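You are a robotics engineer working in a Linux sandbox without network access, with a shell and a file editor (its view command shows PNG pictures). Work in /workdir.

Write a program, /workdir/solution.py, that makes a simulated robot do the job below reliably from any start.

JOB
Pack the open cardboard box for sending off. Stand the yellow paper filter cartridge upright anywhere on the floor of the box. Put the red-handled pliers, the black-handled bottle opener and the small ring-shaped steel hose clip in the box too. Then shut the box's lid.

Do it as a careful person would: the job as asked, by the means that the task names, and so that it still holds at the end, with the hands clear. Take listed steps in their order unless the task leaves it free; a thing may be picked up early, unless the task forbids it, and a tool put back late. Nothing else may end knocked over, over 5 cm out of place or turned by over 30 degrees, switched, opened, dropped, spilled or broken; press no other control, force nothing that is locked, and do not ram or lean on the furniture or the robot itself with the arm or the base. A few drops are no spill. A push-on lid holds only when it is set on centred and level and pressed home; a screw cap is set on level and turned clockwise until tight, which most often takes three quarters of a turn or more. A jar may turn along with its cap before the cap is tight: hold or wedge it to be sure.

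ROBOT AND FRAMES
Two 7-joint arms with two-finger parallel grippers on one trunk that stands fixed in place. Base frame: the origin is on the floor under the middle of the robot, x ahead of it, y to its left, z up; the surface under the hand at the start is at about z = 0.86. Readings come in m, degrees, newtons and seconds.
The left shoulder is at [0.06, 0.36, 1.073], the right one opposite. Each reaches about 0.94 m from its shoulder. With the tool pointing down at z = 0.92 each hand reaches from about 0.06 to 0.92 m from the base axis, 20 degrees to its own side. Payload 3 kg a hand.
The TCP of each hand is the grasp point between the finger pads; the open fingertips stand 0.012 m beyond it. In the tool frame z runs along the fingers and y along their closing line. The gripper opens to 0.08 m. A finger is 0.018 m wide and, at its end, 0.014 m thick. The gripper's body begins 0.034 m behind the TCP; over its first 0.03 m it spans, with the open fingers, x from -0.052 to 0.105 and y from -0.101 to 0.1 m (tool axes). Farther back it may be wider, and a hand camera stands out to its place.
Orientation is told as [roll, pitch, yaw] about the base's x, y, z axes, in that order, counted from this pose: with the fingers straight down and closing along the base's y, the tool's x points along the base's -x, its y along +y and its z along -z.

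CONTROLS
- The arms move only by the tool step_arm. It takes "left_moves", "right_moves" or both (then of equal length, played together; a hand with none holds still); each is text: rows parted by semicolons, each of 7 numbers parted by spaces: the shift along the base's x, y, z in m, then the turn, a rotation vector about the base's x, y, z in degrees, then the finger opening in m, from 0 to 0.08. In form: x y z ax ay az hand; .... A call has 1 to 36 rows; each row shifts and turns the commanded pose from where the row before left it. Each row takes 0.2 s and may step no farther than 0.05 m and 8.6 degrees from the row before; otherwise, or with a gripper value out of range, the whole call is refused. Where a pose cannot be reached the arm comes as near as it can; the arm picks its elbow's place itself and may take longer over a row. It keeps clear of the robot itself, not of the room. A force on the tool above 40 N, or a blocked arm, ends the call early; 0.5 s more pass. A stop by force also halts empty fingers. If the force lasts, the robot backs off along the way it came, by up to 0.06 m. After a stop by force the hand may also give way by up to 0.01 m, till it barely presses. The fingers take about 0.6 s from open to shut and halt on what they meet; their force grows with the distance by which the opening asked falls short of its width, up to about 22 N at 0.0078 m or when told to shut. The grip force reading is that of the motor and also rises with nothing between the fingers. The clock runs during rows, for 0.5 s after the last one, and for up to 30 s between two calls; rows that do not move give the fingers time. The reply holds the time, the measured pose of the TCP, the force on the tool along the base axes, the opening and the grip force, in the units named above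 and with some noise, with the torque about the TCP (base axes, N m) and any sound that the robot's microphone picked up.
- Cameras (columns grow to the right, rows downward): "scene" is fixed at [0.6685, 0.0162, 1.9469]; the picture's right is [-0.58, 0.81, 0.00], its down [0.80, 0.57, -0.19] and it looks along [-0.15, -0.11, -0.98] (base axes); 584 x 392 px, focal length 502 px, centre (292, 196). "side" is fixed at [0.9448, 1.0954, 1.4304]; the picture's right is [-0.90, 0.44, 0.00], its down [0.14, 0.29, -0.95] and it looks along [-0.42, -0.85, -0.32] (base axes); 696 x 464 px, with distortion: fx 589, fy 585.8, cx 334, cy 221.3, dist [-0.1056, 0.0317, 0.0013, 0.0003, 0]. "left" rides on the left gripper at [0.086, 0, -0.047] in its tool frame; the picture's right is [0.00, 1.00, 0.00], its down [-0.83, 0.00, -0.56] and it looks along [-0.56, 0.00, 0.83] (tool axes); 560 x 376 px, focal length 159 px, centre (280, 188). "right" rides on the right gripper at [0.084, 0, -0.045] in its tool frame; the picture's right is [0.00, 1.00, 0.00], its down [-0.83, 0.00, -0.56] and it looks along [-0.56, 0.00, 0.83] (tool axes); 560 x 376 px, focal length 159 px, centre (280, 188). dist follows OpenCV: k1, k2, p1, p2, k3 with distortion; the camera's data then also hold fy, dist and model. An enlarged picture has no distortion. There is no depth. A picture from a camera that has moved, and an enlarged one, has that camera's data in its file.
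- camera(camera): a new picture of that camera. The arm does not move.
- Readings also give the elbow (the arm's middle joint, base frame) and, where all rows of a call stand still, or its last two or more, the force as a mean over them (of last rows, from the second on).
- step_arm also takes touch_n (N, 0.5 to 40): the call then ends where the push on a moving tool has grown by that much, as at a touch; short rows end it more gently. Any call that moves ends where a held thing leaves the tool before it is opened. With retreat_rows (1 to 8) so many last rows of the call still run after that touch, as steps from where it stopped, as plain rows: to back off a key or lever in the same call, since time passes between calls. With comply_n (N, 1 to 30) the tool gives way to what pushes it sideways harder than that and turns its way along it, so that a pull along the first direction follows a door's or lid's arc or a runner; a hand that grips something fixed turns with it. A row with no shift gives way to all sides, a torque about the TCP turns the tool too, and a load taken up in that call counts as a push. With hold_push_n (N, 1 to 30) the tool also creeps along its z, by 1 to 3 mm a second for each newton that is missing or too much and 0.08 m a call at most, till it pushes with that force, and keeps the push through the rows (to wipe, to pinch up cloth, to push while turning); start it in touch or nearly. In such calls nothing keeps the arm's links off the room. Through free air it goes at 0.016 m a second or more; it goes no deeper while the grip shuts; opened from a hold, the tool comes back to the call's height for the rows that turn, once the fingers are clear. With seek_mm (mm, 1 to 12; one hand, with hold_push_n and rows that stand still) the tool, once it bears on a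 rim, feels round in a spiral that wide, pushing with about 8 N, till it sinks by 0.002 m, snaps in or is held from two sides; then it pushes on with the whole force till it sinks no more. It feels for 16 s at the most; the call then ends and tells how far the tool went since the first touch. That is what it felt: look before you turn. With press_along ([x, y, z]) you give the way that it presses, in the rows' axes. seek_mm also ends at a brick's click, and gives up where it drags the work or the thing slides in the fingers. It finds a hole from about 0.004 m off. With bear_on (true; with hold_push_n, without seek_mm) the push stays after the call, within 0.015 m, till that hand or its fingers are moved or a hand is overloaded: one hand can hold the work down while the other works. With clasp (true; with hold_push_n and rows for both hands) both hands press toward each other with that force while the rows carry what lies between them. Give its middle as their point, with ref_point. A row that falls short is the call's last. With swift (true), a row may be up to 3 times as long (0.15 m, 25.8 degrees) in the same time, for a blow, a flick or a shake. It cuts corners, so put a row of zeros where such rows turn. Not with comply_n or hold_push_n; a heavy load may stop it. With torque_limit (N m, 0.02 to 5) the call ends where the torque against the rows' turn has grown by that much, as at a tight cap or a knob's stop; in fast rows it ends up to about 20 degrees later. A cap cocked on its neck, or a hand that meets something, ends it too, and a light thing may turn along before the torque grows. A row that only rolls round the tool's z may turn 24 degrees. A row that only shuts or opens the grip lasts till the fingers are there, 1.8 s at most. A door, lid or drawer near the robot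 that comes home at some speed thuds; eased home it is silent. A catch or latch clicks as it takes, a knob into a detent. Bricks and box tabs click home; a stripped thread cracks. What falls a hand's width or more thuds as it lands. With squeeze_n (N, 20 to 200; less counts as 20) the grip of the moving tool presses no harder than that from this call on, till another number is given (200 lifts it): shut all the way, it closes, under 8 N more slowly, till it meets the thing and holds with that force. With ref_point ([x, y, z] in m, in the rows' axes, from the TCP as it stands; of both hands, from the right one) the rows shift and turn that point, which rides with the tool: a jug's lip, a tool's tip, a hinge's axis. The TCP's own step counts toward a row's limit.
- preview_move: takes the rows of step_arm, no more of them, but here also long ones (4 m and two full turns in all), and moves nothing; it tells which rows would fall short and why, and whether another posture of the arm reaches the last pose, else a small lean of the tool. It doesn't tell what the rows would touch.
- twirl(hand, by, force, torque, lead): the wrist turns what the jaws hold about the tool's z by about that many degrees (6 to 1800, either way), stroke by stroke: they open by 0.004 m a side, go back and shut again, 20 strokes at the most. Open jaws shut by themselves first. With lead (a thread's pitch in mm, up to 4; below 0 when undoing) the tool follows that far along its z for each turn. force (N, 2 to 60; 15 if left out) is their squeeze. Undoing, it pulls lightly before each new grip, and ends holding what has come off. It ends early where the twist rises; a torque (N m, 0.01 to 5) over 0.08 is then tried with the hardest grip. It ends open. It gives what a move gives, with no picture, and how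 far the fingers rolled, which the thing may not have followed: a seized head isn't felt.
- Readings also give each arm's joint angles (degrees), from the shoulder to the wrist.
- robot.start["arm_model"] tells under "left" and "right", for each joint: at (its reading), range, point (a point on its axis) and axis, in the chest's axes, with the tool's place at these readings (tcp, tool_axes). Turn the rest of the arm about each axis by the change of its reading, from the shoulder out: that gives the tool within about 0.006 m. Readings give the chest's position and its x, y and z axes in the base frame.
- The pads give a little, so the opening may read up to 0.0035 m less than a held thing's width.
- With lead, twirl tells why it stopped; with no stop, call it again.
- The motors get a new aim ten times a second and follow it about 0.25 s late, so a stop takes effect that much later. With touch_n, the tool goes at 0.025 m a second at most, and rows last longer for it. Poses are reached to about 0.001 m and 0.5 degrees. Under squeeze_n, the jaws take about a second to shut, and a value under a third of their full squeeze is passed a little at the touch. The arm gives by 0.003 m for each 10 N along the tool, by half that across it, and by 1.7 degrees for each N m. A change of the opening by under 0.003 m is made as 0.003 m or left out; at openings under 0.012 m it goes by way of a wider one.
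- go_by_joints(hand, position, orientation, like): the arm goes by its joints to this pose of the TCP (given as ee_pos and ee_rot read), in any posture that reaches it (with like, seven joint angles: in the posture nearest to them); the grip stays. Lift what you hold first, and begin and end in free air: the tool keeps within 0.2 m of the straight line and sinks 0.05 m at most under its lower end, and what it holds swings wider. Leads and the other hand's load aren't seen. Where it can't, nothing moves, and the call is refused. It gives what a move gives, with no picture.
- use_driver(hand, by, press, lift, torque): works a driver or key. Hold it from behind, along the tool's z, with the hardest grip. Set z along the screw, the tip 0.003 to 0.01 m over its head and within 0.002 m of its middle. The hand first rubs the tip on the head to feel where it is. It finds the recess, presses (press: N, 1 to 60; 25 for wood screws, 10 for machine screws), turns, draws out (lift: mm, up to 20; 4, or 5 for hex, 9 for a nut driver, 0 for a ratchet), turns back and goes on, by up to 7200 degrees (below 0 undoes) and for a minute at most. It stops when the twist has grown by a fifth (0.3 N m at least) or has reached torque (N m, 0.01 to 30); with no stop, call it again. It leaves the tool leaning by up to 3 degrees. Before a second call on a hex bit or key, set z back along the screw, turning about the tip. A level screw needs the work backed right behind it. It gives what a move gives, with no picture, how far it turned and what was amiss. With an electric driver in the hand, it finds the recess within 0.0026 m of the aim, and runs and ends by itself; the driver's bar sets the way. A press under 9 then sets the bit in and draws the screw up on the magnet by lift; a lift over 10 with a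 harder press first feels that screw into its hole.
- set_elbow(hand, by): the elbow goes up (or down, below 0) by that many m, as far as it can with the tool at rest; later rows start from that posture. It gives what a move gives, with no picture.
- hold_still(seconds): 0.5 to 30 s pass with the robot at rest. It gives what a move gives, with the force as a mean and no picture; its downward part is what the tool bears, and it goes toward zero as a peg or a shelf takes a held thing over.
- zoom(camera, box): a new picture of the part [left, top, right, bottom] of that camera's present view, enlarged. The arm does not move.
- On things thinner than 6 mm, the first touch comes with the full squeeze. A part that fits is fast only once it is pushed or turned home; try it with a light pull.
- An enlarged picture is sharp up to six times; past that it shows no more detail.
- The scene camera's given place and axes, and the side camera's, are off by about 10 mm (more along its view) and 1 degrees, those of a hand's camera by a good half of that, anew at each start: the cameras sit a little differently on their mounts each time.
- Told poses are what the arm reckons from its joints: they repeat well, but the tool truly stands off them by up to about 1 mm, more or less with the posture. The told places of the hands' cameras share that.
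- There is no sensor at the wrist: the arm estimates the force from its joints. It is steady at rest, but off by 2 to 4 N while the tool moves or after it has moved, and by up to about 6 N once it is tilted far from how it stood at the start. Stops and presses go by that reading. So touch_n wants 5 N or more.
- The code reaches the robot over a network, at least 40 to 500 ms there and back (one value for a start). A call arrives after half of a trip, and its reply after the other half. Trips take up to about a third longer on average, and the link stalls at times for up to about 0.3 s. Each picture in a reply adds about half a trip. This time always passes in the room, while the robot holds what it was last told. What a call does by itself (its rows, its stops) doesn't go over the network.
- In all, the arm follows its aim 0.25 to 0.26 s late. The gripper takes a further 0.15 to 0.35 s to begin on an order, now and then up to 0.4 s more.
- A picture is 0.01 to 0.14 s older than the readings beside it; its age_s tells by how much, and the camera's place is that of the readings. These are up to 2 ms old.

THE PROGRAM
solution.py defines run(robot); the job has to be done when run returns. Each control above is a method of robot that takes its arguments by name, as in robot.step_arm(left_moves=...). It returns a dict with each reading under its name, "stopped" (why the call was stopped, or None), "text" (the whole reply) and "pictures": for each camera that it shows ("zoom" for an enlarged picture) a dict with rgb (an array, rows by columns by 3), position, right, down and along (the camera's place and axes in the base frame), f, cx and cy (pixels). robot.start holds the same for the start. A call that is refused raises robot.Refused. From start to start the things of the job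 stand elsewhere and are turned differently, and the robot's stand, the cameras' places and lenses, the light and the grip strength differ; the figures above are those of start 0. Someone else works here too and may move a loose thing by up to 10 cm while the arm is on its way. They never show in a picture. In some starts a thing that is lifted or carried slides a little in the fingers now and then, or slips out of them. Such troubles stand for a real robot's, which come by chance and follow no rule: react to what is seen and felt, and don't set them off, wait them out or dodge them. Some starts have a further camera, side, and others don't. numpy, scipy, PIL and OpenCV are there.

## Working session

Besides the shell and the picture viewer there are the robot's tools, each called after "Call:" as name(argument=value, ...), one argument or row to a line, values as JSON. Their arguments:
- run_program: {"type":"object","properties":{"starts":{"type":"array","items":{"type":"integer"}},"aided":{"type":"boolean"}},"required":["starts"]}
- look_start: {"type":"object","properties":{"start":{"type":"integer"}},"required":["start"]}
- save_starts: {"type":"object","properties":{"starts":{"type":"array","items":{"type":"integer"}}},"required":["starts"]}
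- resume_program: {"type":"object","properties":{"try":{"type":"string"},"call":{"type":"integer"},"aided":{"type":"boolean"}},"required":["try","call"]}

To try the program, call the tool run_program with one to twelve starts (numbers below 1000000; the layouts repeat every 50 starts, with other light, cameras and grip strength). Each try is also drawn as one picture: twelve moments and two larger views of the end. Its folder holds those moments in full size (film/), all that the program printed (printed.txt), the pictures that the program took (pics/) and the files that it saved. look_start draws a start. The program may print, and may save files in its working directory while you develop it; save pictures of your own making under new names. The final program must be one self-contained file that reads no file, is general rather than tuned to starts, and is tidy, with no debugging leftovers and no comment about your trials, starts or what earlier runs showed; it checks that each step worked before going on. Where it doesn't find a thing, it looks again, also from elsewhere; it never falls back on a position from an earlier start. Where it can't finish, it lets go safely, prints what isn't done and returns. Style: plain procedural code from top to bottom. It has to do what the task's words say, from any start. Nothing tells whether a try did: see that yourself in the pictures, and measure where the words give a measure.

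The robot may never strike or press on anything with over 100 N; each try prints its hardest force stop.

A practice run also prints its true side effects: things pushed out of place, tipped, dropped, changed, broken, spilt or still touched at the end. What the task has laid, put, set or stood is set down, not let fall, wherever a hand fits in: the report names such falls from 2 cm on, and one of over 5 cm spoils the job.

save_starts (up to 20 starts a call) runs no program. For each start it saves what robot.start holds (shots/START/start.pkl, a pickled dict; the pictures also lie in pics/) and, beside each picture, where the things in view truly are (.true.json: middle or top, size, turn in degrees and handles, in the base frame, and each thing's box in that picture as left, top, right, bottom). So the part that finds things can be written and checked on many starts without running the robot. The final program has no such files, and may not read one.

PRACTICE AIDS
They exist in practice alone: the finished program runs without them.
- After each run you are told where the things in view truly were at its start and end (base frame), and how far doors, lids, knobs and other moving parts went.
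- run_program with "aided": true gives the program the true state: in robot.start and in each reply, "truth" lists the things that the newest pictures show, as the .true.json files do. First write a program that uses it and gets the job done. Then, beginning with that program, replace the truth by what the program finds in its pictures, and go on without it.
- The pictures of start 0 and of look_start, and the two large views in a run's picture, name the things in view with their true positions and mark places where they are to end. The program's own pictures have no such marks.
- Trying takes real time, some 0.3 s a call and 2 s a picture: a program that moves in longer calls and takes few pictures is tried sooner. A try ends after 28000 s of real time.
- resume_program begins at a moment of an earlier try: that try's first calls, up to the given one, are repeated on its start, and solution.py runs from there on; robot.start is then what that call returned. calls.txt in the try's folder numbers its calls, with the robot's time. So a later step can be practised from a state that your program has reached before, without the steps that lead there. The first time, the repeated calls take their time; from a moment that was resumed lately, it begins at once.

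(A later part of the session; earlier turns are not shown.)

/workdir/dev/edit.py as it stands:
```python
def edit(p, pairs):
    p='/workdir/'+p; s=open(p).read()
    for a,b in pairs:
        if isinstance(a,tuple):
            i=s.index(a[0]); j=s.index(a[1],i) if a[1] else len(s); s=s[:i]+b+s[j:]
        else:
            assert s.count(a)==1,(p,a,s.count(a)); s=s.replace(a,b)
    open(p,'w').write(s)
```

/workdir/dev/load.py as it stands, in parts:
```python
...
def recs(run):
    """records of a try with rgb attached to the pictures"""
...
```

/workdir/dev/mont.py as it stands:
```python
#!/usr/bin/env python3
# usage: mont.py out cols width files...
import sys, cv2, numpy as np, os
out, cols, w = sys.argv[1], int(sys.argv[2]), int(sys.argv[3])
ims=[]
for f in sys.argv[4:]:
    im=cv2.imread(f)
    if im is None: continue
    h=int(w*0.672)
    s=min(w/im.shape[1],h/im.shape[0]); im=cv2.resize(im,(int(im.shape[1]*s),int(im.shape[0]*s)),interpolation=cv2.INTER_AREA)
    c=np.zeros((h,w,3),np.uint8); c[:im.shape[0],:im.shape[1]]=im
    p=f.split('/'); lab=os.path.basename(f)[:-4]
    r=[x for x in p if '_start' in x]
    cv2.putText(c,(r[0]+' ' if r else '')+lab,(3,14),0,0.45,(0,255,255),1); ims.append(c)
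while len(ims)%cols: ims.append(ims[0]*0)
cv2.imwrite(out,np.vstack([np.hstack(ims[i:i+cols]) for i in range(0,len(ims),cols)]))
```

Call:
run_program(
  starts=[0,1,2,3,4,5,6,7,8,9,10,11],
  aided=true,
)

```text
start 0: the program ran to its end; ended at 1114 s after 840 calls; force stops 1, the hardest at 40 N; side effects: none; picture: runs/012_start0/film.png
truly, at the start (base frame, m): new filter element middle [0.644, 0.205, 0.885], turned 33.0 degrees; cardboard box top [0.551, -0.223, 0.862], turned -143.0 degrees; pliers middle [0.481, 0.268, 0.868], turned -67.0 degrees; bottle opener middle [0.522, 0.124, 0.872], turned -12.0 degrees; hose clip middle [0.473, -0.053, 0.866], turned -69.0 degrees; cardboard box lid middle [0.621, -0.316, 0.977], turned to 130.1 degrees (shut 0.0, open 170.0); cardboard box tuck flap middle [0.646, -0.345, 1.048], turned to 59.0 degrees (shut 0.0, open 100.0); cardboard box middle [0.551, -0.223, 0.891], turned -143.0 degrees; cardboard box front flap middle [0.507, -0.165, 0.89], turned to 0.0 degrees (shut 0.0, open 88.0); bit rail middle [0.87, -0.285, 0.866], turned -98.0 degrees; bit ratchet middle [0.789, -0.135, 0.867], turned -6.0 degrees; bit ratchet drive socket middle [0.835, -0.14, 0.878], turned to 0.0 degrees (shut 0.0, open 360.0); microfibre cloth middle [0.77, -0.56, 0.866], its own corners [[0.658, -0.482, 0.863], [0.684, -0.655, 0.863], [0.881, -0.638, 0.864], [0.856, -0.453, 0.863]], 95% lying open; breaker bar middle [0.725, 0.096, 0.867], turned 89.0 degrees; breaker bar head middle [0.726, 0.162, 0.866], turned to -0.0 degrees (shut 0.0, open 90.0); long extension bar middle [0.735, 0.104, 0.866], turned -174.0 degrees
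truly, at the end (base frame, m): new filter element middle [0.515, -0.278, 0.887], turned -55.0 degrees; cardboard box top [0.551, -0.223, 0.862], turned -143.0 degrees; pliers middle [0.544, -0.225, 0.87], turned -172.0 degrees; bottle opener middle [0.568, -0.173, 0.876], turned -161.0 degrees; hose clip middle [0.575, -0.219, 0.876], turned -104.0 degrees; cardboard box lid middle [0.622, -0.316, 0.977], turned to 130.6 degrees (shut 0.0, open 170.0); cardboard box tuck flap middle [0.647, -0.346, 1.047], turned to 59.0 degrees (shut 0.0, open 100.0)
truly, parts that move: cardboard box lid turns from 0 (shut) to 170 (open) degrees: 130.1 at the start, 130.1 to 130.6 on the way, 130.6 at the end; cardboard box tuck flap turns from 0 (shut) to 100 (open) degrees: 59 at the start, 59 to 59 on the way, 59 at the end; cardboard box front flap turns from 0 (shut) to 88 (open) degrees: 0 at the start, 0 to 0 on the way, 0 at the end; bit ratchet drive socket turns from 0 (shut) to 360 (open) degrees: 0 at the start, 0 to 0 on the way, 0 at the end; breaker bar head turns from 0 (shut) to 90 (open) degrees: -0 at the start, -0 to -0 on the way, -0 at the end; ratchet drive square turns from 0 (shut) to 360 (open) degrees: -0 at the start, -0 to -0 on the way, -0 at the end; ratchet reversing dial turns from -25 (shut) to 25 (open) degrees: 25 at the start, 25 to 25 on the way, 25 at the end
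the fingers met something on their way to the filter
what seemed to be the filter is something else
what seemed to be the filter is something else
the box is not as it was last seen
the box is not as it was last seen
the box is not as it was last seen
the box is not as it was last seen
the pliers slipped out of the fingers
the pliers slipped out of the fingers
the box is not as it was last seen
the pliers slipped out of the fingers
the box is not as it was last seen
the box is not as it was last seen
the box is not as it was last seen
the box is not as it was last seen
the box is not as it was last seen
the pliers slipped out of the fingers
the pliers slipped out of the fingers
Stopped: too many attempts went wrong. Not packed: clip. The lid is not shut.

start 1: the program ran to its end; ended at 369 s after 267 calls; force stops 0; side effects: none; picture: runs/012_start1/film.png
truly, at the start (base frame, m): new filter element middle [0.481, -0.079, 0.885], turned 60.0 degrees; cardboard box top [0.545, -0.38, 0.862], turned -125.0 degrees; pliers middle [0.577, 0.318, 0.868], turned 127.0 degrees; bottle opener middle [0.642, 0.027, 0.872], turned -63.0 degrees; hose clip middle [0.6, -0.094, 0.866], turned -42.0 degrees; cardboard box lid middle [0.64, -0.446, 0.977], turned to 130.1 degrees (shut 0.0, open 170.0); cardboard box tuck flap middle [0.673, -0.467, 1.048], turned to 59.0 degrees (shut 0.0, open 100.0); cardboard box front flap middle [0.485, -0.338, 0.89], turned to 0.0 degrees (shut 0.0, open 88.0); cardboard box middle [0.545, -0.38, 0.891], turned -125.0 degrees
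truly, at the end (base frame, m): new filter element middle [0.6, -0.342, 0.887], turned -68.0 degrees; cardboard box top [0.545, -0.38, 0.862], turned -125.0 degrees; pliers middle [0.545, -0.381, 0.87], turned 86.0 degrees; bottle opener middle [0.5, -0.395, 0.876], turned 76.0 degrees; hose clip middle [0.536, -0.407, 0.882], turned -125.0 degrees; cardboard box lid middle [0.547, -0.381, 0.924], turned to -0.0 degrees (shut 0.0, open 170.0); cardboard box tuck flap middle [0.493, -0.342, 0.905], turned to 100.0 degrees (shut 0.0, open 100.0); cardboard box front flap middle [0.485, -0.338, 0.89], turned to -0.0 degrees (shut 0.0, open 88.0); cardboard box middle [0.545, -0.38, 0.891], turned -125.0 degrees
truly, parts that move: cardboard box lid turns from 0 (shut) to 170 (open) degrees: 130.1 at the start, -0 to 130.8 on the way, -0 at the end; cardboard box tuck flap turns from 0 (shut) to 100 (open) degrees: 59 at the start, 59 to 100 on the way, 100 at the end; cardboard box front flap turns from 0 (shut) to 88 (open) degrees: 0 at the start, 0 to 0 on the way, -0 at the end; breaker bar head turns from 0 (shut) to 90 (open) degrees: -0 at the start, -0 to -0 on the way, -0 at the end; ratchet drive square turns from 0 (shut) to 360 (open) degrees: -0 at the start, -0 to -0 on the way, -0 at the end; ratchet reversing dial turns from -25 (shut) to 25 (open) degrees: 25 at the start, 25 to 25 on the way, 25 at the end; bit ratchet drive socket turns from 0 (shut) to 360 (open) degrees: 0 at the start, 0 to 0 on the way, 0 at the end
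The box is packed and shut.

start 2: the program ran to its end; ended at 4041 s after 2795 calls; force stops 0; side effects: none; picture: runs/012_start2/film.png
truly, at the start (base frame, m): new filter element middle [0.479, 0.069, 0.885], turned 36.0 degrees; cardboard box top [0.576, -0.176, 0.862], turned 94.0 degrees; pliers middle [0.496, 0.298, 0.868], turned -138.0 degrees; bottle opener middle [0.66, 0.134, 0.872], turned 137.0 degrees; hose clip middle [0.668, 0.023, 0.866], turned 94.0 degrees; cardboard box lid middle [0.46, -0.185, 0.977], turned to 130.1 degrees (shut 0.0, open 170.0); cardboard box tuck flap middle [0.422, -0.19, 1.048], turned to 59.0 degrees (shut 0.0, open 100.0); cardboard box middle [0.576, -0.176, 0.891], turned 94.0 degrees; cardboard box front flap middle [0.649, -0.17, 0.89], turned to 0.0 degrees (shut 0.0, open 88.0)
truly, at the end (base frame, m): new filter element middle [0.558, -0.241, 0.887], turned -17.0 degrees; cardboard box top [0.576, -0.176, 0.862], turned 94.0 degrees; pliers middle [0.579, -0.181, 0.87], turned -55.0 degrees; bottle opener middle [0.599, -0.129, 0.876], turned -65.0 degrees; hose clip middle [0.539, -0.153, 0.882], turned -52.0 degrees; cardboard box lid middle [0.458, -0.185, 0.975], turned to 131.9 degrees (shut 0.0, open 170.0); cardboard box tuck flap middle [0.417, -0.19, 1.045], turned to 59.0 degrees (shut 0.0, open 100.0)
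truly, parts that move: cardboard box lid turns from 0 (shut) to 170 (open) degrees: 130.1 at the start, 130.1 to 131.9 on the way, 131.9 at the end; cardboard box tuck flap turns from 0 (shut) to 100 (open) degrees: 59 at the start, 59 to 59 on the way, 59 at the end; cardboard box front flap turns from 0 (shut) to 88 (open) degrees: 0 at the start, 0 to 0 on the way, 0 at the end; breaker bar head turns from 0 (shut) to 90 (open) degrees: -0 at the start, -0 to -0 on the way, -0 at the end; ratchet drive square turns from 0 (shut) to 360 (open) degrees: -0 at the start, -0 to -0 on the way, -0 at the end; bit ratchet drive socket turns from 0 (shut) to 360 (open) degrees: 0 at the start, 0 to 0 on the way, 0 at the end; ratchet reversing dial turns from -25 (shut) to 25 (open) degrees: 25 at the start, 25 to 25 on the way, 25 at the end
the opener slipped out of the fingers
the clip was not found
the clip was not found
the clip was not found
the clip was not found
the clip was not found
the clip was not found
the clip was not found
the clip was not found
the clip was not found
the clip was not found
the clip was not found
the clip was not found
the clip was not found
the clip was not found
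the clip was not found
the clip was not found
the clip was not found
the clip was not found
the clip was not found
the clip was not found
the clip was not found
the clip was not found
the clip was not found
Stopped: too many attempts went wrong. Not packed: clip. The lid is not shut.

start 3: the program ran to its end; ended at 3400 s after 2314 calls; force stops 0; side effects: none; picture: runs/012_start3/film.png
truly, at the start (base frame, m): new filter element middle [0.526, 0.067, 0.885], turned -114.0 degrees; cardboard box top [0.527, -0.339, 0.862], turned 149.0 degrees; pliers middle [0.544, 0.389, 0.868], turned 75.0 degrees; bottle opener middle [0.628, 0.289, 0.872], turned -85.0 degrees; hose clip middle [0.619, 0.151, 0.866], turned 108.0 degrees; cardboard box lid middle [0.468, -0.439, 0.977], turned to 130.1 degrees (shut 0.0, open 170.0); cardboard box tuck flap middle [0.45, -0.473, 1.048], turned to 59.0 degrees (shut 0.0, open 100.0); cardboard box middle [0.527, -0.339, 0.891], turned 149.0 degrees; cardboard box front flap middle [0.564, -0.276, 0.89], turned to 0.0 degrees (shut 0.0, open 88.0)
truly, at the end (base frame, m): new filter element middle [0.46, -0.328, 0.887], turned -102.0 degrees; cardboard box top [0.527, -0.339, 0.862], turned 149.0 degrees; pliers middle [0.539, -0.332, 0.87], turned 120.0 degrees; bottle opener middle [0.578, -0.334, 0.876], turned 132.0 degrees; hose clip middle [0.546, -0.375, 0.878], turned 10.0 degrees; cardboard box lid middle [0.468, -0.44, 0.976], turned to 131.0 degrees (shut 0.0, open 170.0); cardboard box tuck flap middle [0.449, -0.475, 1.046], turned to 59.0 degrees (shut 0.0, open 100.0)
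truly, parts that move: cardboard box lid turns from 0 (shut) to 170 (open) degrees: 130.1 at the start, 130.1 to 131 on the way, 131 at the end; cardboard box tuck flap turns from 0 (shut) to 100 (open) degrees: 59 at the start, 59 to 59 on the way, 59 at the end; cardboard box front flap turns from 0 (shut) to 88 (open) degrees: 0 at the start, 0 to 0 on the way, 0 at the end; breaker bar head turns from 0 (shut) to 90 (open) degrees: -0 at the start, -0 to -0 on the way, -0 at the end; ratchet drive square turns from 0 (shut) to 360 (open) degrees: -0 at the start, -0 to -0 on the way, -0 at the end; bit ratchet drive socket turns from 0 (shut) to 360 (open) degrees: 0 at the start, 0 to 0 on the way, 0 at the end
the clip was not found
the clip was not found
the clip was not found
the clip was not found
the clip was not found
the clip was not found
the clip was not found
the clip was not found
the clip was not found
the clip was not found
the clip was not found
the clip was not found
the clip was not found
the clip was not found
the clip was not found
the clip was not found
the clip was not found
Stopped: too many attempts went wrong. Not packed: clip. The lid is not shut.

start 4: the program ran to its end; ended at 2352 s after 1997 calls; force stops 0; side effects: none; picture: runs/012_start4/film.png
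truly, at the start (base frame, m): new filter element middle [0.435, 0.015, 0.885], turned 86.0 degrees; cardboard box top [0.539, -0.181, 0.862], turned -73.0 degrees; pliers middle [0.418, 0.304, 0.868], turned 75.0 degrees; bottle opener middle [0.594, 0.439, 0.872], turned 72.0 degrees; hose clip middle [0.633, 0.196, 0.866], turned -66.0 degrees; cardboard box lid middle [0.65, -0.146, 0.977], turned to 130.1 degrees (shut 0.0, open 170.0); cardboard box tuck flap middle [0.686, -0.133, 1.048], turned to 59.0 degrees (shut 0.0, open 100.0); cardboard box front flap middle [0.469, -0.203, 0.89], turned to 0.0 degrees (shut 0.0, open 88.0); cardboard box middle [0.539, -0.181, 0.891], turned -73.0 degrees; breaker bar head middle [0.726, 0.211, 0.866], turned to -0.0 degrees (shut 0.0, open 90.0); breaker bar middle [0.725, 0.146, 0.867], turned 89.0 degrees; long extension bar middle [0.735, 0.154, 0.866], turned -174.0 degrees; medium extension bar middle [0.745, 0.175, 0.866], turned 163.0 degrees; ratchet middle [0.754, 0.169, 0.871], turned -89.0 degrees; socket tin middle [0.748, 0.15, 0.869], turned -90.0 degrees; ratchet reversing dial middle [0.761, 0.124, 0.875], turned to 25.0 degrees (shut -25.0, open 25.0)
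truly, at the end (base frame, m): new filter element middle [0.54, -0.116, 0.887], turned 177.0 degrees; cardboard box top [0.539, -0.181, 0.862], turned -73.0 degrees; pliers middle [0.535, -0.178, 0.87], turned 139.0 degrees; bottle opener middle [0.523, -0.225, 0.876], turned 129.0 degrees; hose clip middle [0.557, -0.199, 0.882], turned -88.0 degrees; cardboard box lid middle [0.65, -0.146, 0.977], turned to 130.4 degrees (shut 0.0, open 170.0)
truly, parts that move: cardboard box lid turns from 0 (shut) to 170 (open) degrees: 130.1 at the start, 130.1 to 130.4 on the way, 130.4 at the end; cardboard box tuck flap turns from 0 (shut) to 100 (open) degrees: 59 at the start, 58.9 to 59 on the way, 58.9 at the end; cardboard box front flap turns from 0 (shut) to 88 (open) degrees: 0 at the start, 0 to 0.1 on the way, 0.1 at the end; breaker bar head turns from 0 (shut) to 90 (open) degrees: -0 at the start, -0 to -0 on the way, -0 at the end; ratchet reversing dial turns from -25 (shut) to 25 (open) degrees: 25 at the start, 25 to 25 on the way, 25 at the end; ratchet drive square turns from 0 (shut) to 360 (open) degrees: -0 at the start, -0 to -0 on the way, -0 at the end; bit ratchet drive socket turns from 0 (shut) to 360 (open) degrees: 0 at the start, 0 to 0 on the way, 0 at the end; socket tin lid turns from 0 (shut) to 129 (open) degrees: 129 at the start, 129 to 129 on the way, 129 at the end
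the left arm cannot reach a pose
the left arm cannot reach a pose
the left arm cannot reach a pose
the left arm cannot reach a pose
the left arm cannot reach a pose
the clip was not found
the clip was not found
the clip was not found
the clip was not found
the clip was not found
the clip was not found
the clip was not found
the clip was not found
the clip was not found
the clip was not found
the clip was not found
the clip was not found
the clip was not found
the clip was not found
the clip was not found
the left arm cannot reach a pose
the left arm cannot reach a pose
the left arm cannot reach a pose
the left arm cannot reach a pose
no hand has room to move the filter
Stopped: too many attempts went wrong. Not packed: filter, pliers, opener, clip. The lid is not shut.

start 5: the program ran to its end; ended at 3474 s after 2453 calls; force stops 0; side effects: none; picture: runs/012_start5/film.png
truly, at the start (base frame, m): new filter element middle [0.459, -0.083, 0.885], turned 56.0 degrees; cardboard box top [0.593, -0.3, 0.862], turned -104.0 degrees; pliers middle [0.542, 0.471, 0.868], turned -35.0 degrees; bottle opener middle [0.529, 0.088, 0.872], turned -79.0 degrees; hose clip middle [0.668, -0.104, 0.866], turned 73.0 degrees; cardboard box lid middle [0.706, -0.328, 0.977], turned to 130.1 degrees (shut 0.0, open 170.0); cardboard box tuck flap middle [0.744, -0.336, 1.048], turned to 59.0 degrees (shut 0.0, open 100.0); cardboard box front flap middle [0.522, -0.282, 0.89], turned to 0.0 degrees (shut 0.0, open 88.0); cardboard box middle [0.593, -0.3, 0.891], turned -104.0 degrees; breaker bar middle [0.775, 0.096, 0.867], turned 89.0 degrees; long extension bar middle [0.785, 0.104, 0.866], turned -174.0 degrees; short extension bar middle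 [0.793, 0.043, 0.867], turned 4.0 degrees; ratchet reversing dial middle [0.811, 0.074, 0.875], turned to 25.0 degrees (shut -25.0, open 25.0); ratchet middle [0.804, 0.12, 0.871], turned -89.0 degrees; breaker bar head middle [0.776, 0.162, 0.866], turned to -0.0 degrees (shut 0.0, open 90.0); medium extension bar middle [0.795, 0.125, 0.866], turned 163.0 degrees
truly, at the end (base frame, m): new filter element middle [0.6, -0.367, 0.887], turned -47.0 degrees; cardboard box top [0.594, -0.301, 0.862], turned -104.0 degrees; pliers middle [0.58, -0.294, 0.87], turned -133.0 degrees; bottle opener middle [0.572, -0.254, 0.876], turned -120.0 degrees; hose clip middle [0.618, -0.283, 0.88], turned -177.0 degrees; cardboard box lid middle [0.707, -0.33, 0.977], turned to 130.7 degrees (shut 0.0, open 170.0)
truly, parts that move: cardboard box lid turns from 0 (shut) to 170 (open) degrees: 130.1 at the start, 130.1 to 130.7 on the way, 130.7 at the end; cardboard box tuck flap turns from 0 (shut) to 100 (open) degrees: 59 at the start, 59 to 59 on the way, 59 at the end; cardboard box front flap turns from 0 (shut) to 88 (open) degrees: 0 at the start, 0 to 0 on the way, 0 at the end; ratchet reversing dial turns from -25 (shut) to 25 (open) degrees: 25 at the start, 25 to 25 on the way, 25 at the end; breaker bar head turns from 0 (shut) to 90 (open) degrees: -0 at the start, -0 to -0 on the way, -0 at the end; ratchet drive square turns from 0 (shut) to 360 (open) degrees: -0 at the start, -0 to -0 on the way, -0 at the end; bit ratchet drive socket turns from 0 (shut) to 360 (open) degrees: 0 at the start, 0 to 0 on the way, 0 at the end
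the grip on the filter failed
the clip was not found
the clip was not found
the clip was not found
the clip was not found
the clip was not found
the clip was not found
the clip was not found
the clip was not found
the clip was not found
the clip was not found
the clip was not found
the clip was not found
the clip was not found
the clip was not found
the clip was not found
the clip was not found
the clip was not found
the clip was not found
the clip was not found
Stopped: too many attempts went wrong. Not packed: clip. The lid is not shut.

start 6: the program ran to its end; ended at 386 s after 277 calls; force stops 1, the hardest at 40 N; side effects: none; picture: runs/012_start6/film.png
truly, at the start (base frame, m): new filter element middle [0.59, 0.073, 0.885], turned -155.0 degrees; cardboard box top [0.631, -0.296, 0.862], turned -104.0 degrees; pliers middle [0.497, 0.3, 0.868], turned -169.0 degrees; bottle opener middle [0.666, 0.143, 0.872], turned -85.0 degrees; hose clip middle [0.505, -0.019, 0.866], turned 171.0 degrees; cardboard box lid middle [0.744, -0.324, 0.977], turned to 130.1 degrees (shut 0.0, open 170.0); cardboard box tuck flap middle [0.782, -0.331, 1.048], turned to 59.0 degrees (shut 0.0, open 100.0); cardboard box front flap middle [0.56, -0.279, 0.89], turned to 0.0 degrees (shut 0.0, open 88.0); breaker bar middle [0.775, 0.096, 0.867], turned 89.0 degrees; breaker bar head middle [0.776, 0.161, 0.866], turned to -0.0 degrees (shut 0.0, open 90.0); long extension bar middle [0.785, 0.104, 0.866], turned -174.0 degrees; medium extension bar middle [0.795, 0.125, 0.866], turned 163.0 degrees; ratchet middle [0.804, 0.119, 0.871], turned -89.0 degrees; socket tin middle [0.798, 0.1, 0.869], turned -90.0 degrees; short extension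 bar middle [0.793, 0.043, 0.867], turned 4.0 degrees; 11 mm socket middle [0.821, 0.136, 0.873], turned -55.0 degrees
truly, at the end (base frame, m): new filter element middle [0.637, -0.359, 0.887], turned 133.0 degrees; cardboard box top [0.631, -0.296, 0.862], turned -104.0 degrees; pliers middle [0.618, -0.288, 0.87], turned -132.0 degrees; bottle opener middle [0.61, -0.248, 0.876], turned -121.0 degrees; hose clip middle [0.656, -0.27, 0.881], turned 93.0 degrees; cardboard box lid middle [0.633, -0.296, 0.924], turned to -0.0 degrees (shut 0.0, open 170.0)
truly, parts that move: cardboard box lid turns from 0 (shut) to 170 (open) degrees: 130.1 at the start, -0 to 130.9 on the way, -0 at the end; cardboard box tuck flap turns from 0 (shut) to 100 (open) degrees: 59 at the start, 59 to 100 on the way, 100 at the end; cardboard box front flap turns from 0 (shut) to 88 (open) degrees: 0 at the start, 0 to 0 on the way, -0 at the end; breaker bar head turns from 0 (shut) to 90 (open) degrees: -0 at the start, -0 to -0 on the way, -0 at the end; ratchet drive square turns from 0 (shut) to 360 (open) degrees: -0 at the start, -0 to -0 on the way, -0 at the end; bit ratchet drive socket turns from 0 (shut) to 360 (open) degrees: 0 at the start, 0 to 0 on the way, 0 at the end
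the filter slipped out of the fingers
the opener slipped out of the fingers
The box is packed and shut.

start 7: the program ran to its end; ended at 2792 s after 2049 calls; force stops 0; side effects: none; picture: runs/012_start7/film.png
truly, at the start (base frame, m): new filter element middle [0.546, 0.138, 0.885], turned -108.0 degrees; cardboard box top [0.597, -0.27, 0.862], turned -4.0 degrees; pliers middle [0.49, 0.357, 0.868], turned 108.0 degrees; bottle opener middle [0.592, 0.383, 0.872], turned 84.0 degrees; hose clip middle [0.657, 0.187, 0.866], turned 105.0 degrees; cardboard box lid middle [0.605, -0.154, 0.977], turned to 130.1 degrees (shut 0.0, open 170.0); cardboard box tuck flap middle [0.607, -0.115, 1.048], turned to 59.0 degrees (shut 0.0, open 100.0); cardboard box front flap middle [0.592, -0.343, 0.89], turned to 0.0 degrees (shut 0.0, open 88.0); cardboard box middle [0.597, -0.27, 0.891], turned -4.0 degrees; breaker bar head middle [0.776, 0.211, 0.866], turned to -0.0 degrees (shut 0.0, open 90.0); breaker bar middle [0.775, 0.146, 0.867], turned 89.0 degrees; long extension bar middle [0.785, 0.154, 0.866], turned -174.0 degrees; medium extension bar middle [0.795, 0.175, 0.866], turned 163.0 degrees; ratchet middle [0.804, 0.169, 0.871], turned -89.0 degrees; ratchet reversing dial middle [0.811, 0.124, 0.875], turned to 25.0 degrees (shut -25.0, open 25.0); socket tin middle [0.798, 0.15, 0.869], turned -90.0 degrees
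truly, at the end (base frame, m): new filter element middle [0.536, -0.242, 0.887], turned -103.0 degrees; cardboard box top [0.597, -0.27, 0.862], turned -4.0 degrees; pliers middle [0.59, -0.271, 0.87], turned -152.0 degrees; bottle opener middle [0.64, -0.297, 0.876], turned -164.0 degrees; hose clip middle [0.625, -0.261, 0.882], turned -1.0 degrees; cardboard box lid middle [0.606, -0.154, 0.977], turned to 130.6 degrees (shut 0.0, open 170.0)
truly, parts that move: cardboard box lid turns from 0 (shut) to 170 (open) degrees: 130.1 at the start, 130.1 to 130.6 on the way, 130.6 at the end; cardboard box tuck flap turns from 0 (shut) to 100 (open) degrees: 59 at the start, 59 to 59 on the way, 59 at the end; cardboard box front flap turns from 0 (shut) to 88 (open) degrees: 0 at the start, 0 to 0 on the way, 0 at the end; breaker bar head turns from 0 (shut) to 90 (open) degrees: -0 at the start, -0 to -0 on the way, -0 at the end; ratchet reversing dial turns from -25 (shut) to 25 (open) degrees: 25 at the start, 25 to 25 on the way, 25 at the end; ratchet drive square turns from 0 (shut) to 360 (open) degrees: -0 at the start, -0 to -0 on the way, -0 at the end; bit ratchet drive socket turns from 0 (shut) to 360 (open) degrees: 0 at the start, 0 to 0 on the way, 0 at the end
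the filter slipped out of the fingers
the opener slipped out of the fingers
the clip slipped out of the fingers
the clip was not found
the clip was not found
the clip was not found
the clip was not found
the clip was not found
the clip was not found
the clip was not found
the clip was not found
the clip was not found
the clip was not found
the clip was not found
the clip was not found
the clip was not found
the clip was not found
the clip was not found
Stopped: too many attempts went wrong. Not packed: filter, pliers, opener, clip. The lid is not shut.

start 8: the program ran to its end; ended at 765 s after 460 calls; force stops 0; side effects: none; picture: runs/012_start8/film.png
truly, at the start (base frame, m): new filter element middle [0.505, 0.221, 0.885], turned 32.0 degrees; cardboard box top [0.568, -0.17, 0.862], turned 113.0 degrees; pliers middle [0.612, 0.441, 0.868], turned 64.0 degrees; bottle opener middle [0.665, 0.225, 0.872], turned -19.0 degrees; hose clip middle [0.594, 0.123, 0.866], turned -1.0 degrees; cardboard box lid middle [0.461, -0.216, 0.977], turned to 130.1 degrees (shut 0.0, open 170.0); cardboard box tuck flap middle [0.426, -0.233, 1.048], turned to 59.0 degrees (shut 0.0, open 100.0); cardboard box front flap middle [0.635, -0.141, 0.89], turned to 0.0 degrees (shut 0.0, open 88.0); cardboard box middle [0.568, -0.17, 0.891], turned 113.0 degrees
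truly, at the end (base frame, m): new filter element middle [0.519, -0.122, 0.887], turned -119.0 degrees; cardboard box top [0.568, -0.17, 0.862], turned 113.0 degrees; pliers middle [0.598, 0.388, 0.868], turned 41.0 degrees; bottle opener middle [0.665, 0.225, 0.872], turned -19.0 degrees; hose clip middle [0.594, 0.123, 0.866], turned -1.0 degrees; cardboard box lid middle [0.461, -0.216, 0.977], turned to 130.2 degrees (shut 0.0, open 170.0); cardboard box tuck flap middle [0.426, -0.233, 1.048], turned to 59.0 degrees (shut 0.0, open 100.0)
truly, parts that move: cardboard box lid turns from 0 (shut) to 170 (open) degrees: 130.1 at the start, 130.1 to 130.2 on the way, 130.2 at the end; cardboard box tuck flap turns from 0 (shut) to 100 (open) degrees: 59 at the start, 59 to 59 on the way, 59 at the end; cardboard box front flap turns from 0 (shut) to 88 (open) degrees: 0 at the start, 0 to 0 on the way, -0 at the end; ratchet drive square turns from 0 (shut) to 360 (open) degrees: -0 at the start, -0 to -0 on the way, -0 at the end; breaker bar head turns from 0 (shut) to 90 (open) degrees: -0 at the start, -0 to -0 on the way, -0 at the end; bit ratchet drive socket turns from 0 (shut) to 360 (open) degrees: 0 at the start, 0 to 0 on the way, 0 at the end; ratchet reversing dial turns from -25 (shut) to 25 (open) degrees: 25 at the start, 25 to 25 on the way, 25 at the end
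the fingers met something on their way to the pliers
the pliers was not found
the pliers was not found
the pliers was not found
no hand has room to move the filter
no hand has room to move the filter
no hand has room to move the filter
no hand has room to move the filter
no hand has room to move the filter
no hand has room to move the filter
no hand has room to move the filter
no hand has room to move the filter
no hand has room to move the filter
no hand has room to move the filter
no hand has room to move the filter
no hand has room to move the filter
no hand has room to move the filter
no hand has room to move the filter
no hand has room to move the filter
no hand has room to move the filter
no hand has room to move the filter
no hand has room to move the filter
no hand has room to move the filter
no hand has room to move the filter
no hand has room to move the filter
no hand has room to move the filter
no hand has room to move the filter
no hand has room to move the filter
no hand has room to move the filter
Stopped: too many attempts went wrong. Not packed: filter, pliers, opener, clip. The lid is not shut.

start 9: the program ran to its end; ended at 641 s after 389 calls; force stops 0; side effects: new filter tipped; picture: runs/012_start9/film.png
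truly, at the start (base frame, m): new filter element middle [0.704, -0.096, 0.885], turned -176.0 degrees; cardboard box top [0.596, -0.276, 0.862], turned 15.0 degrees; pliers middle [0.65, 0.399, 0.868], turned 100.0 degrees; bottle opener middle [0.708, 0.133, 0.872], turned 169.0 degrees; hose clip middle [0.551, -0.118, 0.866], turned -7.0 degrees; cardboard box lid middle [0.567, -0.163, 0.977], turned to 130.1 degrees (shut 0.0, open 170.0); cardboard box tuck flap middle [0.555, -0.126, 1.048], turned to 59.0 degrees (shut 0.0, open 100.0); cardboard box front flap middle [0.614, -0.347, 0.89], turned to 0.0 degrees (shut 0.0, open 88.0); cardboard box middle [0.596, -0.276, 0.891], turned 15.0 degrees; breaker bar head middle [0.826, 0.112, 0.866], turned to -0.0 degrees (shut 0.0, open 90.0)
truly, at the end (base frame, m): new filter element middle [0.531, -0.268, 0.887], turned 16.0 degrees; cardboard box top [0.597, -0.276, 0.862], turned 14.0 degrees; pliers middle [0.594, -0.277, 0.87], turned -132.0 degrees; bottle opener middle [0.673, 0.037, 0.872], turned -147.0 degrees; hose clip middle [0.551, -0.121, 0.866], turned -6.0 degrees; cardboard box lid middle [0.568, -0.162, 0.976], turned to 131.2 degrees (shut 0.0, open 170.0)
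truly, parts that move: cardboard box lid turns from 0 (shut) to 170 (open) degrees: 130.1 at the start, 130.1 to 131.2 on the way, 131.2 at the end; cardboard box tuck flap turns from 0 (shut) to 100 (open) degrees: 59 at the start, 59 to 59 on the way, 59 at the end; cardboard box front flap turns from 0 (shut) to 88 (open) degrees: 0 at the start, 0 to 0 on the way, 0 at the end; breaker bar head turns from 0 (shut) to 90 (open) degrees: -0 at the start, -0 to -0 on the way, -0 at the end; ratchet drive square turns from 0 (shut) to 360 (open) degrees: -0 at the start, -0 to -0 on the way, -0 at the end; ratchet reversing dial turns from -25 (shut) to 25 (open) degrees: 25 at the start, 25 to 25 on the way, 25 at the end; bit ratchet drive socket turns from 0 (shut) to 360 (open) degrees: 0 at the start, 0 to 0 on the way, 0 at the end
the filter slipped out of the fingers
what seemed to be the filter is something else
what seemed to be the filter is something else
what seemed to be the filter is something else
what seemed to be the filter is something else
what seemed to be the filter is something else
what seemed to be the filter is something else
the opener met something on its way down
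no hand has room to move the opener
no hand has room to move the opener
no hand has room to move the opener
no hand has room to move the opener
no hand has room to move the opener
no hand has room to move the opener
no hand has room to move the opener
no hand has room to move the opener
no hand has room to move the opener
Stopped: too many attempts went wrong. Not packed: opener, clip. The lid is not shut.

start 10: the program ran to its end; ended at 3293 s after 2173 calls; force stops 0; side effects: none; picture: runs/012_start10/film.png
truly, at the start (base frame, m): new filter element middle [0.577, 0.11, 0.885], turned -143.0 degrees; cardboard box top [0.609, -0.143, 0.862], turned -179.0 degrees; pliers middle [0.508, 0.317, 0.868], turned 83.0 degrees; bottle opener middle [0.691, 0.092, 0.872], turned 99.0 degrees; hose clip middle [0.471, 0.032, 0.866], turned -88.0 degrees; cardboard box lid middle [0.611, -0.259, 0.977], turned to 130.1 degrees (shut 0.0, open 170.0); cardboard box tuck flap middle [0.613, -0.298, 1.048], turned to 59.0 degrees (shut 0.0, open 100.0); parts tray middle [0.75, 0.335, 0.87], turned -94.0 degrees; cardboard box middle [0.609, -0.143, 0.891], turned -179.0 degrees; 13 mm socket middle [0.82, 0.12, 0.873], turned -82.0 degrees; 12 mm socket middle [0.821, 0.102, 0.873], turned -65.0 degrees; cardboard box front flap middle [0.608, -0.07, 0.89], turned to 0.0 degrees (shut 0.0, open 88.0); long extension bar middle [0.785, 0.054, 0.866], turned -174.0 degrees; medium extension bar middle [0.795, 0.075, 0.866], turned 163.0 degrees; 11 mm socket middle [0.821, 0.086, 0.873], turned -55.0 degrees; ratchet middle [0.804, 0.069, 0.871], turned -89.0 degrees
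truly, at the end (base frame, m): new filter element middle [0.548, -0.164, 0.887], turned -96.0 degrees; cardboard box top [0.609, -0.143, 0.862], turned -179.0 degrees; pliers middle [0.609, -0.128, 0.87], turned 152.0 degrees; bottle opener middle [0.652, -0.113, 0.876], turned 164.0 degrees; hose clip middle [0.632, -0.156, 0.876], turned -141.0 degrees; cardboard box lid middle [0.61, -0.26, 0.977], turned to 130.6 degrees (shut 0.0, open 170.0); cardboard box tuck flap middle [0.613, -0.299, 1.047], turned to 59.0 degrees (shut 0.0, open 100.0)
truly, parts that move: cardboard box lid turns from 0 (shut) to 170 (open) degrees: 130.1 at the start, 130.1 to 130.6 on the way, 130.6 at the end; cardboard box tuck flap turns from 0 (shut) to 100 (open) degrees: 59 at the start, 59 to 59 on the way, 59 at the end; cardboard box front flap turns from 0 (shut) to 88 (open) degrees: 0 at the start, 0 to 0 on the way, 0 at the end; breaker bar head turns from 0 (shut) to 90 (open) degrees: -0 at the start, -0 to -0 on the way, -0 at the end; ratchet drive square turns from 0 (shut) to 360 (open) degrees: -0 at the start, -0 to -0 on the way, -0 at the end; bit ratchet drive socket turns from 0 (shut) to 360 (open) degrees: 0 at the start, 0 to 0 on the way, 0 at the end
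the clip slipped out of the fingers
the clip was not found
the clip was not found
the clip was not found
the clip was not found
the clip was not found
the clip was not found
the clip was not found
the clip was not found
the clip was not found
the clip was not found
the clip was not found
the clip was not found
the clip was not found
the clip was not found
the clip was not found
the clip was not found
Stopped: too many attempts went wrong. Not packed: clip. The lid is not shut.

start 11: the program ran to its end; ended at 1034 s after 802 calls; force stops 0; side effects: none; picture: runs/012_start11/film.png
truly, at the start (base frame, m): new filter element middle [0.616, 0.071, 0.885], turned 54.0 degrees; cardboard box top [0.55, -0.18, 0.862], turned -77.0 degrees; pliers middle [0.567, 0.359, 0.868], turned 162.0 degrees; bottle opener middle [0.669, 0.232, 0.872], turned 145.0 degrees; hose clip middle [0.698, 0.021, 0.866], turned -38.0 degrees; cardboard box lid middle [0.663, -0.153, 0.977], turned to 130.1 degrees (shut 0.0, open 170.0); cardboard box tuck flap middle [0.7, -0.142, 1.048], turned to 59.0 degrees (shut 0.0, open 100.0); cardboard box front flap middle [0.479, -0.197, 0.89], turned to -0.0 degrees (shut 0.0, open 88.0); cardboard box middle [0.55, -0.18, 0.891], turned -77.0 degrees
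truly, at the end (base frame, m): new filter element middle [0.556, -0.114, 0.887], turned 19.0 degrees; cardboard box top [0.55, -0.18, 0.862], turned -77.0 degrees; pliers middle [0.548, -0.18, 0.87], turned 134.0 degrees; bottle opener middle [0.53, -0.224, 0.876], turned 127.0 degrees; hose clip middle [0.576, -0.198, 0.882], turned 79.0 degrees; cardboard box lid middle [0.664, -0.153, 0.977], turned to 130.5 degrees (shut 0.0, open 170.0)
truly, parts that move: cardboard box lid turns from 0 (shut) to 170 (open) degrees: 130.1 at the start, 130.1 to 130.5 on the way, 130.5 at the end; cardboard box tuck flap turns from 0 (shut) to 100 (open) degrees: 59 at the start, 59 to 59 on the way, 59 at the end; cardboard box front flap turns from 0 (shut) to 88 (open) degrees: -0 at the start, -0 to 0.1 on the way, 0.1 at the end; breaker bar head turns from 0 (shut) to 90 (open) degrees: -0 at the start, -0 to -0 on the way, -0 at the end; ratchet drive square turns from 0 (shut) to 360 (open) degrees: -0 at the start, -0 to -0 on the way, -0 at the end; bit ratchet drive socket turns from 0 (shut) to 360 (open) degrees: 0 at the start, 0 to 0 on the way, 0 at the end
the clip was not found
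the clip was not found
the clip was not found
the clip was not found
the clip was not found
the left arm cannot reach a pose
the left arm cannot reach a pose
no hand has room to move the filter
no hand has room to move the pliers
no hand has room to move the pliers
no hand has room to move the pliers
no hand has room to move the pliers
no hand has room to move the pliers
no hand has room to move the pliers
no hand has room to move the pliers
no hand has room to move the pliers
no hand has room to move the pliers
no hand has room to move the pliers
no hand has room to move the pliers
no hand has room to move the pliers
no hand has room to move the pliers
no hand has room to move the pliers
no hand has room to move the pliers
no hand has room to move the pliers
Stopped: too many attempts went wrong. Not packed: pliers, opener, clip. The lid is not shut.
```

```bash
cd /workdir && sed -i 's/^    _bi.print(\*a); _log(.PRINT., \*a)/    _log("PRINT", *a)\n    if a and str(a[0])[:4] in ("The ", "Stop"): _bi.print(*a)/' dev/z_log.py
for s in 0 2 6 7 9 10; do echo == $s; grep -B2 -A1 "slipped" runs/012_start$s/log.txt | grep -v "^--" | grep -v refine_box | cut -c1-110 | head -14; done
```

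```text
== 0
[319 458s] STOPPED stopped in row 5 (left hand): the held thing left the tool; the commanded pose is now the m
[319 458s]   held pliers off [ -2   5 -24] yaw -4 tilt 1 op 0.0378 z 0.900
[319 458s] PRINT the pliers slipped out of the fingers
[365 510s] STOPPED stopped in row 4 (left hand): the held thing left the tool; the commanded pose is now the m
[365 510s]   held pliers off [ -2  -1 -51] yaw -1 tilt 1 op 0.0 z 0.927
[365 510s] PRINT the pliers slipped out of the fingers
[370 514s] on_bench pliers 0.83 err [0.9 0.8] 0 tilt 1
[389 540s] STOPPED stopped in row 3 (left hand): the held thing left the tool; the commanded pose is now the m
[389 540s]   held pliers off [ -3  -9 -42] yaw 8 tilt 5 op 0.038 z 0.922
[389 540s] PRINT the pliers slipped out of the fingers
[735 959s] STOPPED stopped in row 5 (left hand): the held thing left the tool; the commanded pose is now the m
[735 959s]   held pliers off [ -1   1 -68] yaw 3 tilt 1 op 0.0 z 0.944
[735 959s] PRINT the pliers slipped out of the fingers
[740 963s] on_bench pliers 0.84 err [0.9 1.2] -0 tilt 1
== 2
[162 281s] heard: thud
[162 281s]   held opener off [ -2  -1 -76] yaw -0 tilt 14 op 0.0 z 0.954
[162 281s] PRINT the opener slipped out of the fingers
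[165 284s] on_bench opener 0.66 err [-3.   0.7] 1 tilt 18
== 6
[64 98s] STOPPED stopped in row 8 (right hand): the held thing left the tool; the commanded pose is now the me
[64 98s]   held filter off [ 27  29 -88] yaw 0 tilt 0 op 0.0085 z 0.992
[64 98s] PRINT the filter slipped out of the fingers
[67 100s] on_bench filter 0.76 err [-1.  -0.2] 0 tilt 0
[170 227s] heard: thud
[170 227s]   held opener off [ -11   34 -102] yaw 1 tilt 8 op 0.0 z 0.981
[170 227s] PRINT the opener slipped out of the fingers
[173 230s] on_bench opener 0.65 err [-2.7 -2.9] -1 tilt 0
== 7
[69 113s] STOPPED stopped in row 5 (right hand): the held thing left the tool; the commanded pose is now the m
[69 113s]   held filter off [ -2   0 -22] yaw 0 tilt 0 op 0.0243 z 0.928
[69 113s] PRINT the filter slipped out of the fingers
[74 118s] on_bench filter 0.00 err [-0.1  1.1] 0 tilt 0
[153 236s] STOPPED stopped in row 5 (left hand): the held thing left the tool; the commanded pose is now the m
[153 236s]   held opener off [  0   2 -71] yaw 0 tilt 4 op 0.0 z 0.948
[153 236s] PRINT the opener slipped out of the fingers
[158 242s] on_bench opener 0.78 err [-1.8 -0. ] 1 tilt 0
[232 358s] STOPPED stopped in row 5 (left hand): the held thing left the tool; the commanded pose is now the m
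[232 358s]   held clip off [ -4   4 -63] yaw 0 tilt 0 op 0.0127 z 0.938
[232 358s] PRINT the clip slipped out of the fingers
[237 362s] on_bench clip 0.82 err [-0.3 -0.6] 8 tilt 0
== 9
[99 154s] heard: thud
[99 154s]   held filter off [ -61  -21 -232] yaw 0 tilt 90 op 0.0 z 1.140
[99 154s] PRINT the filter slipped out of the fingers
[102 157s] on_bench filter 0.97 L err [-2.4  0.1] -0 tilt 90
== 10
[151 271s] heard: thud
[151 271s]   held clip off [  -3   -3 -107] yaw 0 tilt 0 op 0.0 z 0.982
[151 271s] PRINT the clip slipped out of the fingers
[154 275s] on_bench clip 0.83 err [-1.3  0.6] 7 tilt 0
```

```bash
cd /workdir && cut -c1-125 runs/012_start0/log.txt | sed 's/true lid.*//' | head -62 | tail -56
```

```text
[46 41s] on_bench clip 0.89 err [-0.9  0.8] 2 tilt 0
[52 69s] refine_box box 0.970 lid 129.5 flap 61 err [-0.6  0.8] 0.1 
[55 83s] on_bench none
[62 96s] on_bench filter 0.70 err [ 1. -1.] -0 tilt 0
[68 110s] approach filter right direct True cost 0.4 lean 25 open 0.078
[70 113s] STOPPED stopped in row 7 (right hand): the force on the tool changed by as much as was asked; the commanded pose no
[70 113s] PRINT the fingers met something on their way to the filter
[75 117s] on_bench filter 0.84 err [-0.9 -0.4] -0 tilt 0
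[78 122s] on_bench none
[83 133s] on_bench filter 0.63 err [1.3 0.5] -0 tilt 0
[83 133s] PRINT what seemed to be the filter is something else
[86 134s] on_bench filter 0.69 err [ 0.1 -0.2] -0 tilt 0
[91 147s] on_bench none
[96 158s] on_bench filter 0.65 err [0.9 0.6] -0 tilt 0
[96 158s] PRINT what seemed to be the filter is something else
[99 159s] on_bench filter 0.68 err [0.6 0.7] -0 tilt 0
[104 174s] on_bench none
[109 186s] on_bench filter 0.68 err [0.2 1. ] -0 tilt 0
[113 198s] approach filter right direct True cost 0.4 lean 25 open 0.078
[120 210s]   held filter off [-1  0 -7] yaw -0 tilt 1 op 0.043 z 1.009
[121 210s] refine_box box 0.978 lid 129.5 flap 61 err [-0.1 -0.4] 0.3 
[123 212s]   held filter off [-1  0 -7] yaw -0 tilt 1 op 0.043 z 0.978
[125 215s]   held filter off [ 0  0 -7] yaw -0 tilt 1 op 0.043 z 0.921
[127 216s] STOPPED stopped in row 4 (right hand): the force on the tool changed by as much as was asked; the commanded pose n
[127 216s]   held filter off [-1  1 -7] yaw -0 tilt 0 op 0.043 z 0.916
[130 220s] release f[63 22 25]/86/t0 lid 130.1 flap 59.0 front -0.0
[133 224s] refine_box box 0.968 lid 129.5 flap 61 err [-0.1  0. ] 0.3 
[133 224s] in_box filter 1.00 err [0.7 0. ] 0 tilt 0
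[138 233s] on_bench pliers 0.89 err [ 2.1 -1.3] 0 tilt 1
[140 234s] approach pliers left direct True cost 1.2 lean 0 open 0.080
[147 247s]   held pliers off [-4 -1 -3] yaw -2 tilt 13 op 0.0475 z 0.995
[148 247s] refine_box box 0.789 lid 129.5 flap 61 err [-0.2 -1.6] 0.5 
[148 247s] PRINT the box is not as it was last seen
[150 252s]   held pliers off [-4 -1 -2] yaw -0 tilt 11 op 0.0475 z 0.946
[152 253s]   held pliers off [-5  0 -2] yaw -0 tilt 11 op 0.0475 z 0.946
[154 256s]   held pliers off [-5 -1 -3] yaw 0 tilt 9 op 0.0475 z 0.888
[156 258s] STOPPED stopped in row 5 (left hand): the force on the tool changed by as much as was asked; the commanded pose no
[156 258s]   held pliers off [-5 -1 -2] yaw 0 tilt 3 op 0.0475 z 0.878
[159 261s] release f[63 22 25]/86/t0 lid 130.1 flap 59.0 front -0.0
[182 278s] refine_box box 0.960 lid 131.1 flap 61 err [-0.4 -0.7] 0.3 
[188 291s] refine_box box 0.974 lid 129.9 flap 62 err [-0.6  0.3] 0.1 
[193 300s] on_bench pliers 0.89 err [ 1.8 -1.8] -0 tilt 1
[195 302s] approach pliers left direct True cost 1.1 lean 0 open 0.080
[202 314s]   held pliers off [-5  0 -4] yaw -2 tilt 16 op 0.0475 z 0.996
[203 314s] refine_box box 0.687 lid 129.9 flap 62 err [  7.7 -16.8] -8.8 
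[203 314s] PRINT the box is not as it was last seen
[205 319s]   held pliers off [-5 -1 -4] yaw -1 tilt 13 op 0.0475 z 0.947
[207 320s]   held pliers off [-5 -1 -4] yaw 0 tilt 13 op 0.0475 z 0.946
[209 323s]   held pliers off [-5 -1 -3] yaw 0 tilt 8 op 0.0475 z 0.888
[211 325s] STOPPED stopped in row 5 (left hand): the force on the tool changed by as much as was asked; the commanded pose no
[211 325s]   held pliers off [-6 -1 -4] yaw 0 tilt 4 op 0.0475 z 0.879
[214 328s] release f[63 22 25]/86/t0 lid 130.1 flap 59.0 front -0.0
[237 345s] refine_box box 0.964 lid 131.1 flap 61 err [ 0.2 -0.6] 0.5 
[243 358s] refine_box box 0.971 lid 129.7 flap 61 err [-0.3  0.4] 0.2 
[248 368s] on_bench pliers 0.89 err [ 1.2 -1.7] 0 tilt 1
[250 370s] approach pliers left direct True cost 1.2 lean 0 open 0.080
```

```bash
cd /workdir && cat > dev/pic.py <<'E'
#!/usr/bin/env python3
# usage: pic.py cols width run:call ...   montage of the pictures taken at these calls
import sys,subprocess
exec(open('/workdir/dev/load.py').read())
fs=[];C={}
for a in sys.argv[3:]:
    run,calls=a.split(':')
    D=C.setdefault(run,None) or recs(run); C[run]=D
    L=[r for r in D['rec'] if r['fn']=='look']
    for c in calls.split(','):
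        r=[r for r in L if r['call']<=int(c)][-1]; fs.append(D['fill'](r['out'])['file'])
subprocess.run(['python3','/workdir/dev/mont.py','/workdir/dev/m.png',sys.argv[1],sys.argv[2]]+fs)
E
chmod +x dev/pic.py; dev/pic.py 3 520 012_start0:55,62,148,203 012_start7:74 012_start9:102; grep -h "held pliers" runs/012_start{1,2,3,4,5,6,7,9,10,11}/log.txt | cut -c1-100 | head; for s in 1 2 3 4 5 6 7 8 9 10 11; do grep -h "held filter" runs/012_start$s/log.txt | head -1 | cut -c1-100; done
```

```text
[102 133s]   held pliers off [ 4 -1  0] yaw 0 tilt 1 op 0.0483 z 0.888
[104 135s]   held pliers off [ 4 -1  0] yaw -0 tilt 1 op 0.0483 z 0.876
[103 181s]   held pliers off [4 0 0] yaw -0 tilt 1 op 0.0484 z 0.946
[107 187s]   held pliers off [ 4 -1 -1] yaw -0 tilt 1 op 0.0485 z 0.946
[109 190s]   held pliers off [ 4 -1  0] yaw -0 tilt 1 op 0.0485 z 0.888
[111 193s]   held pliers off [ 4 -1  0] yaw -1 tilt 1 op 0.0485 z 0.876
[128 225s]   held pliers off [-3  0 -2] yaw 0 tilt 7 op 0.0476 z 0.995
[131 228s]   held pliers off [-3 -1 -2] yaw -0 tilt 7 op 0.0476 z 0.966
[133 231s]   held pliers off [-3 -1 -1] yaw -0 tilt 7 op 0.0476 z 0.907
[93 135s]   held pliers off [4 0 0] yaw 0 tilt 1 op 0.0484 z 0.946
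[64 98s]   held filter off [ 27  29 -88] yaw 0 tilt 0 op 0.0085 z 0.992
[69 113s]   held filter off [ -2   0 -22] yaw 0 tilt 0 op 0.0243 z 0.928
[71 108s]   held filter off [-6  0  0] yaw -0 tilt 0 op 0.0439 z 0.954
```

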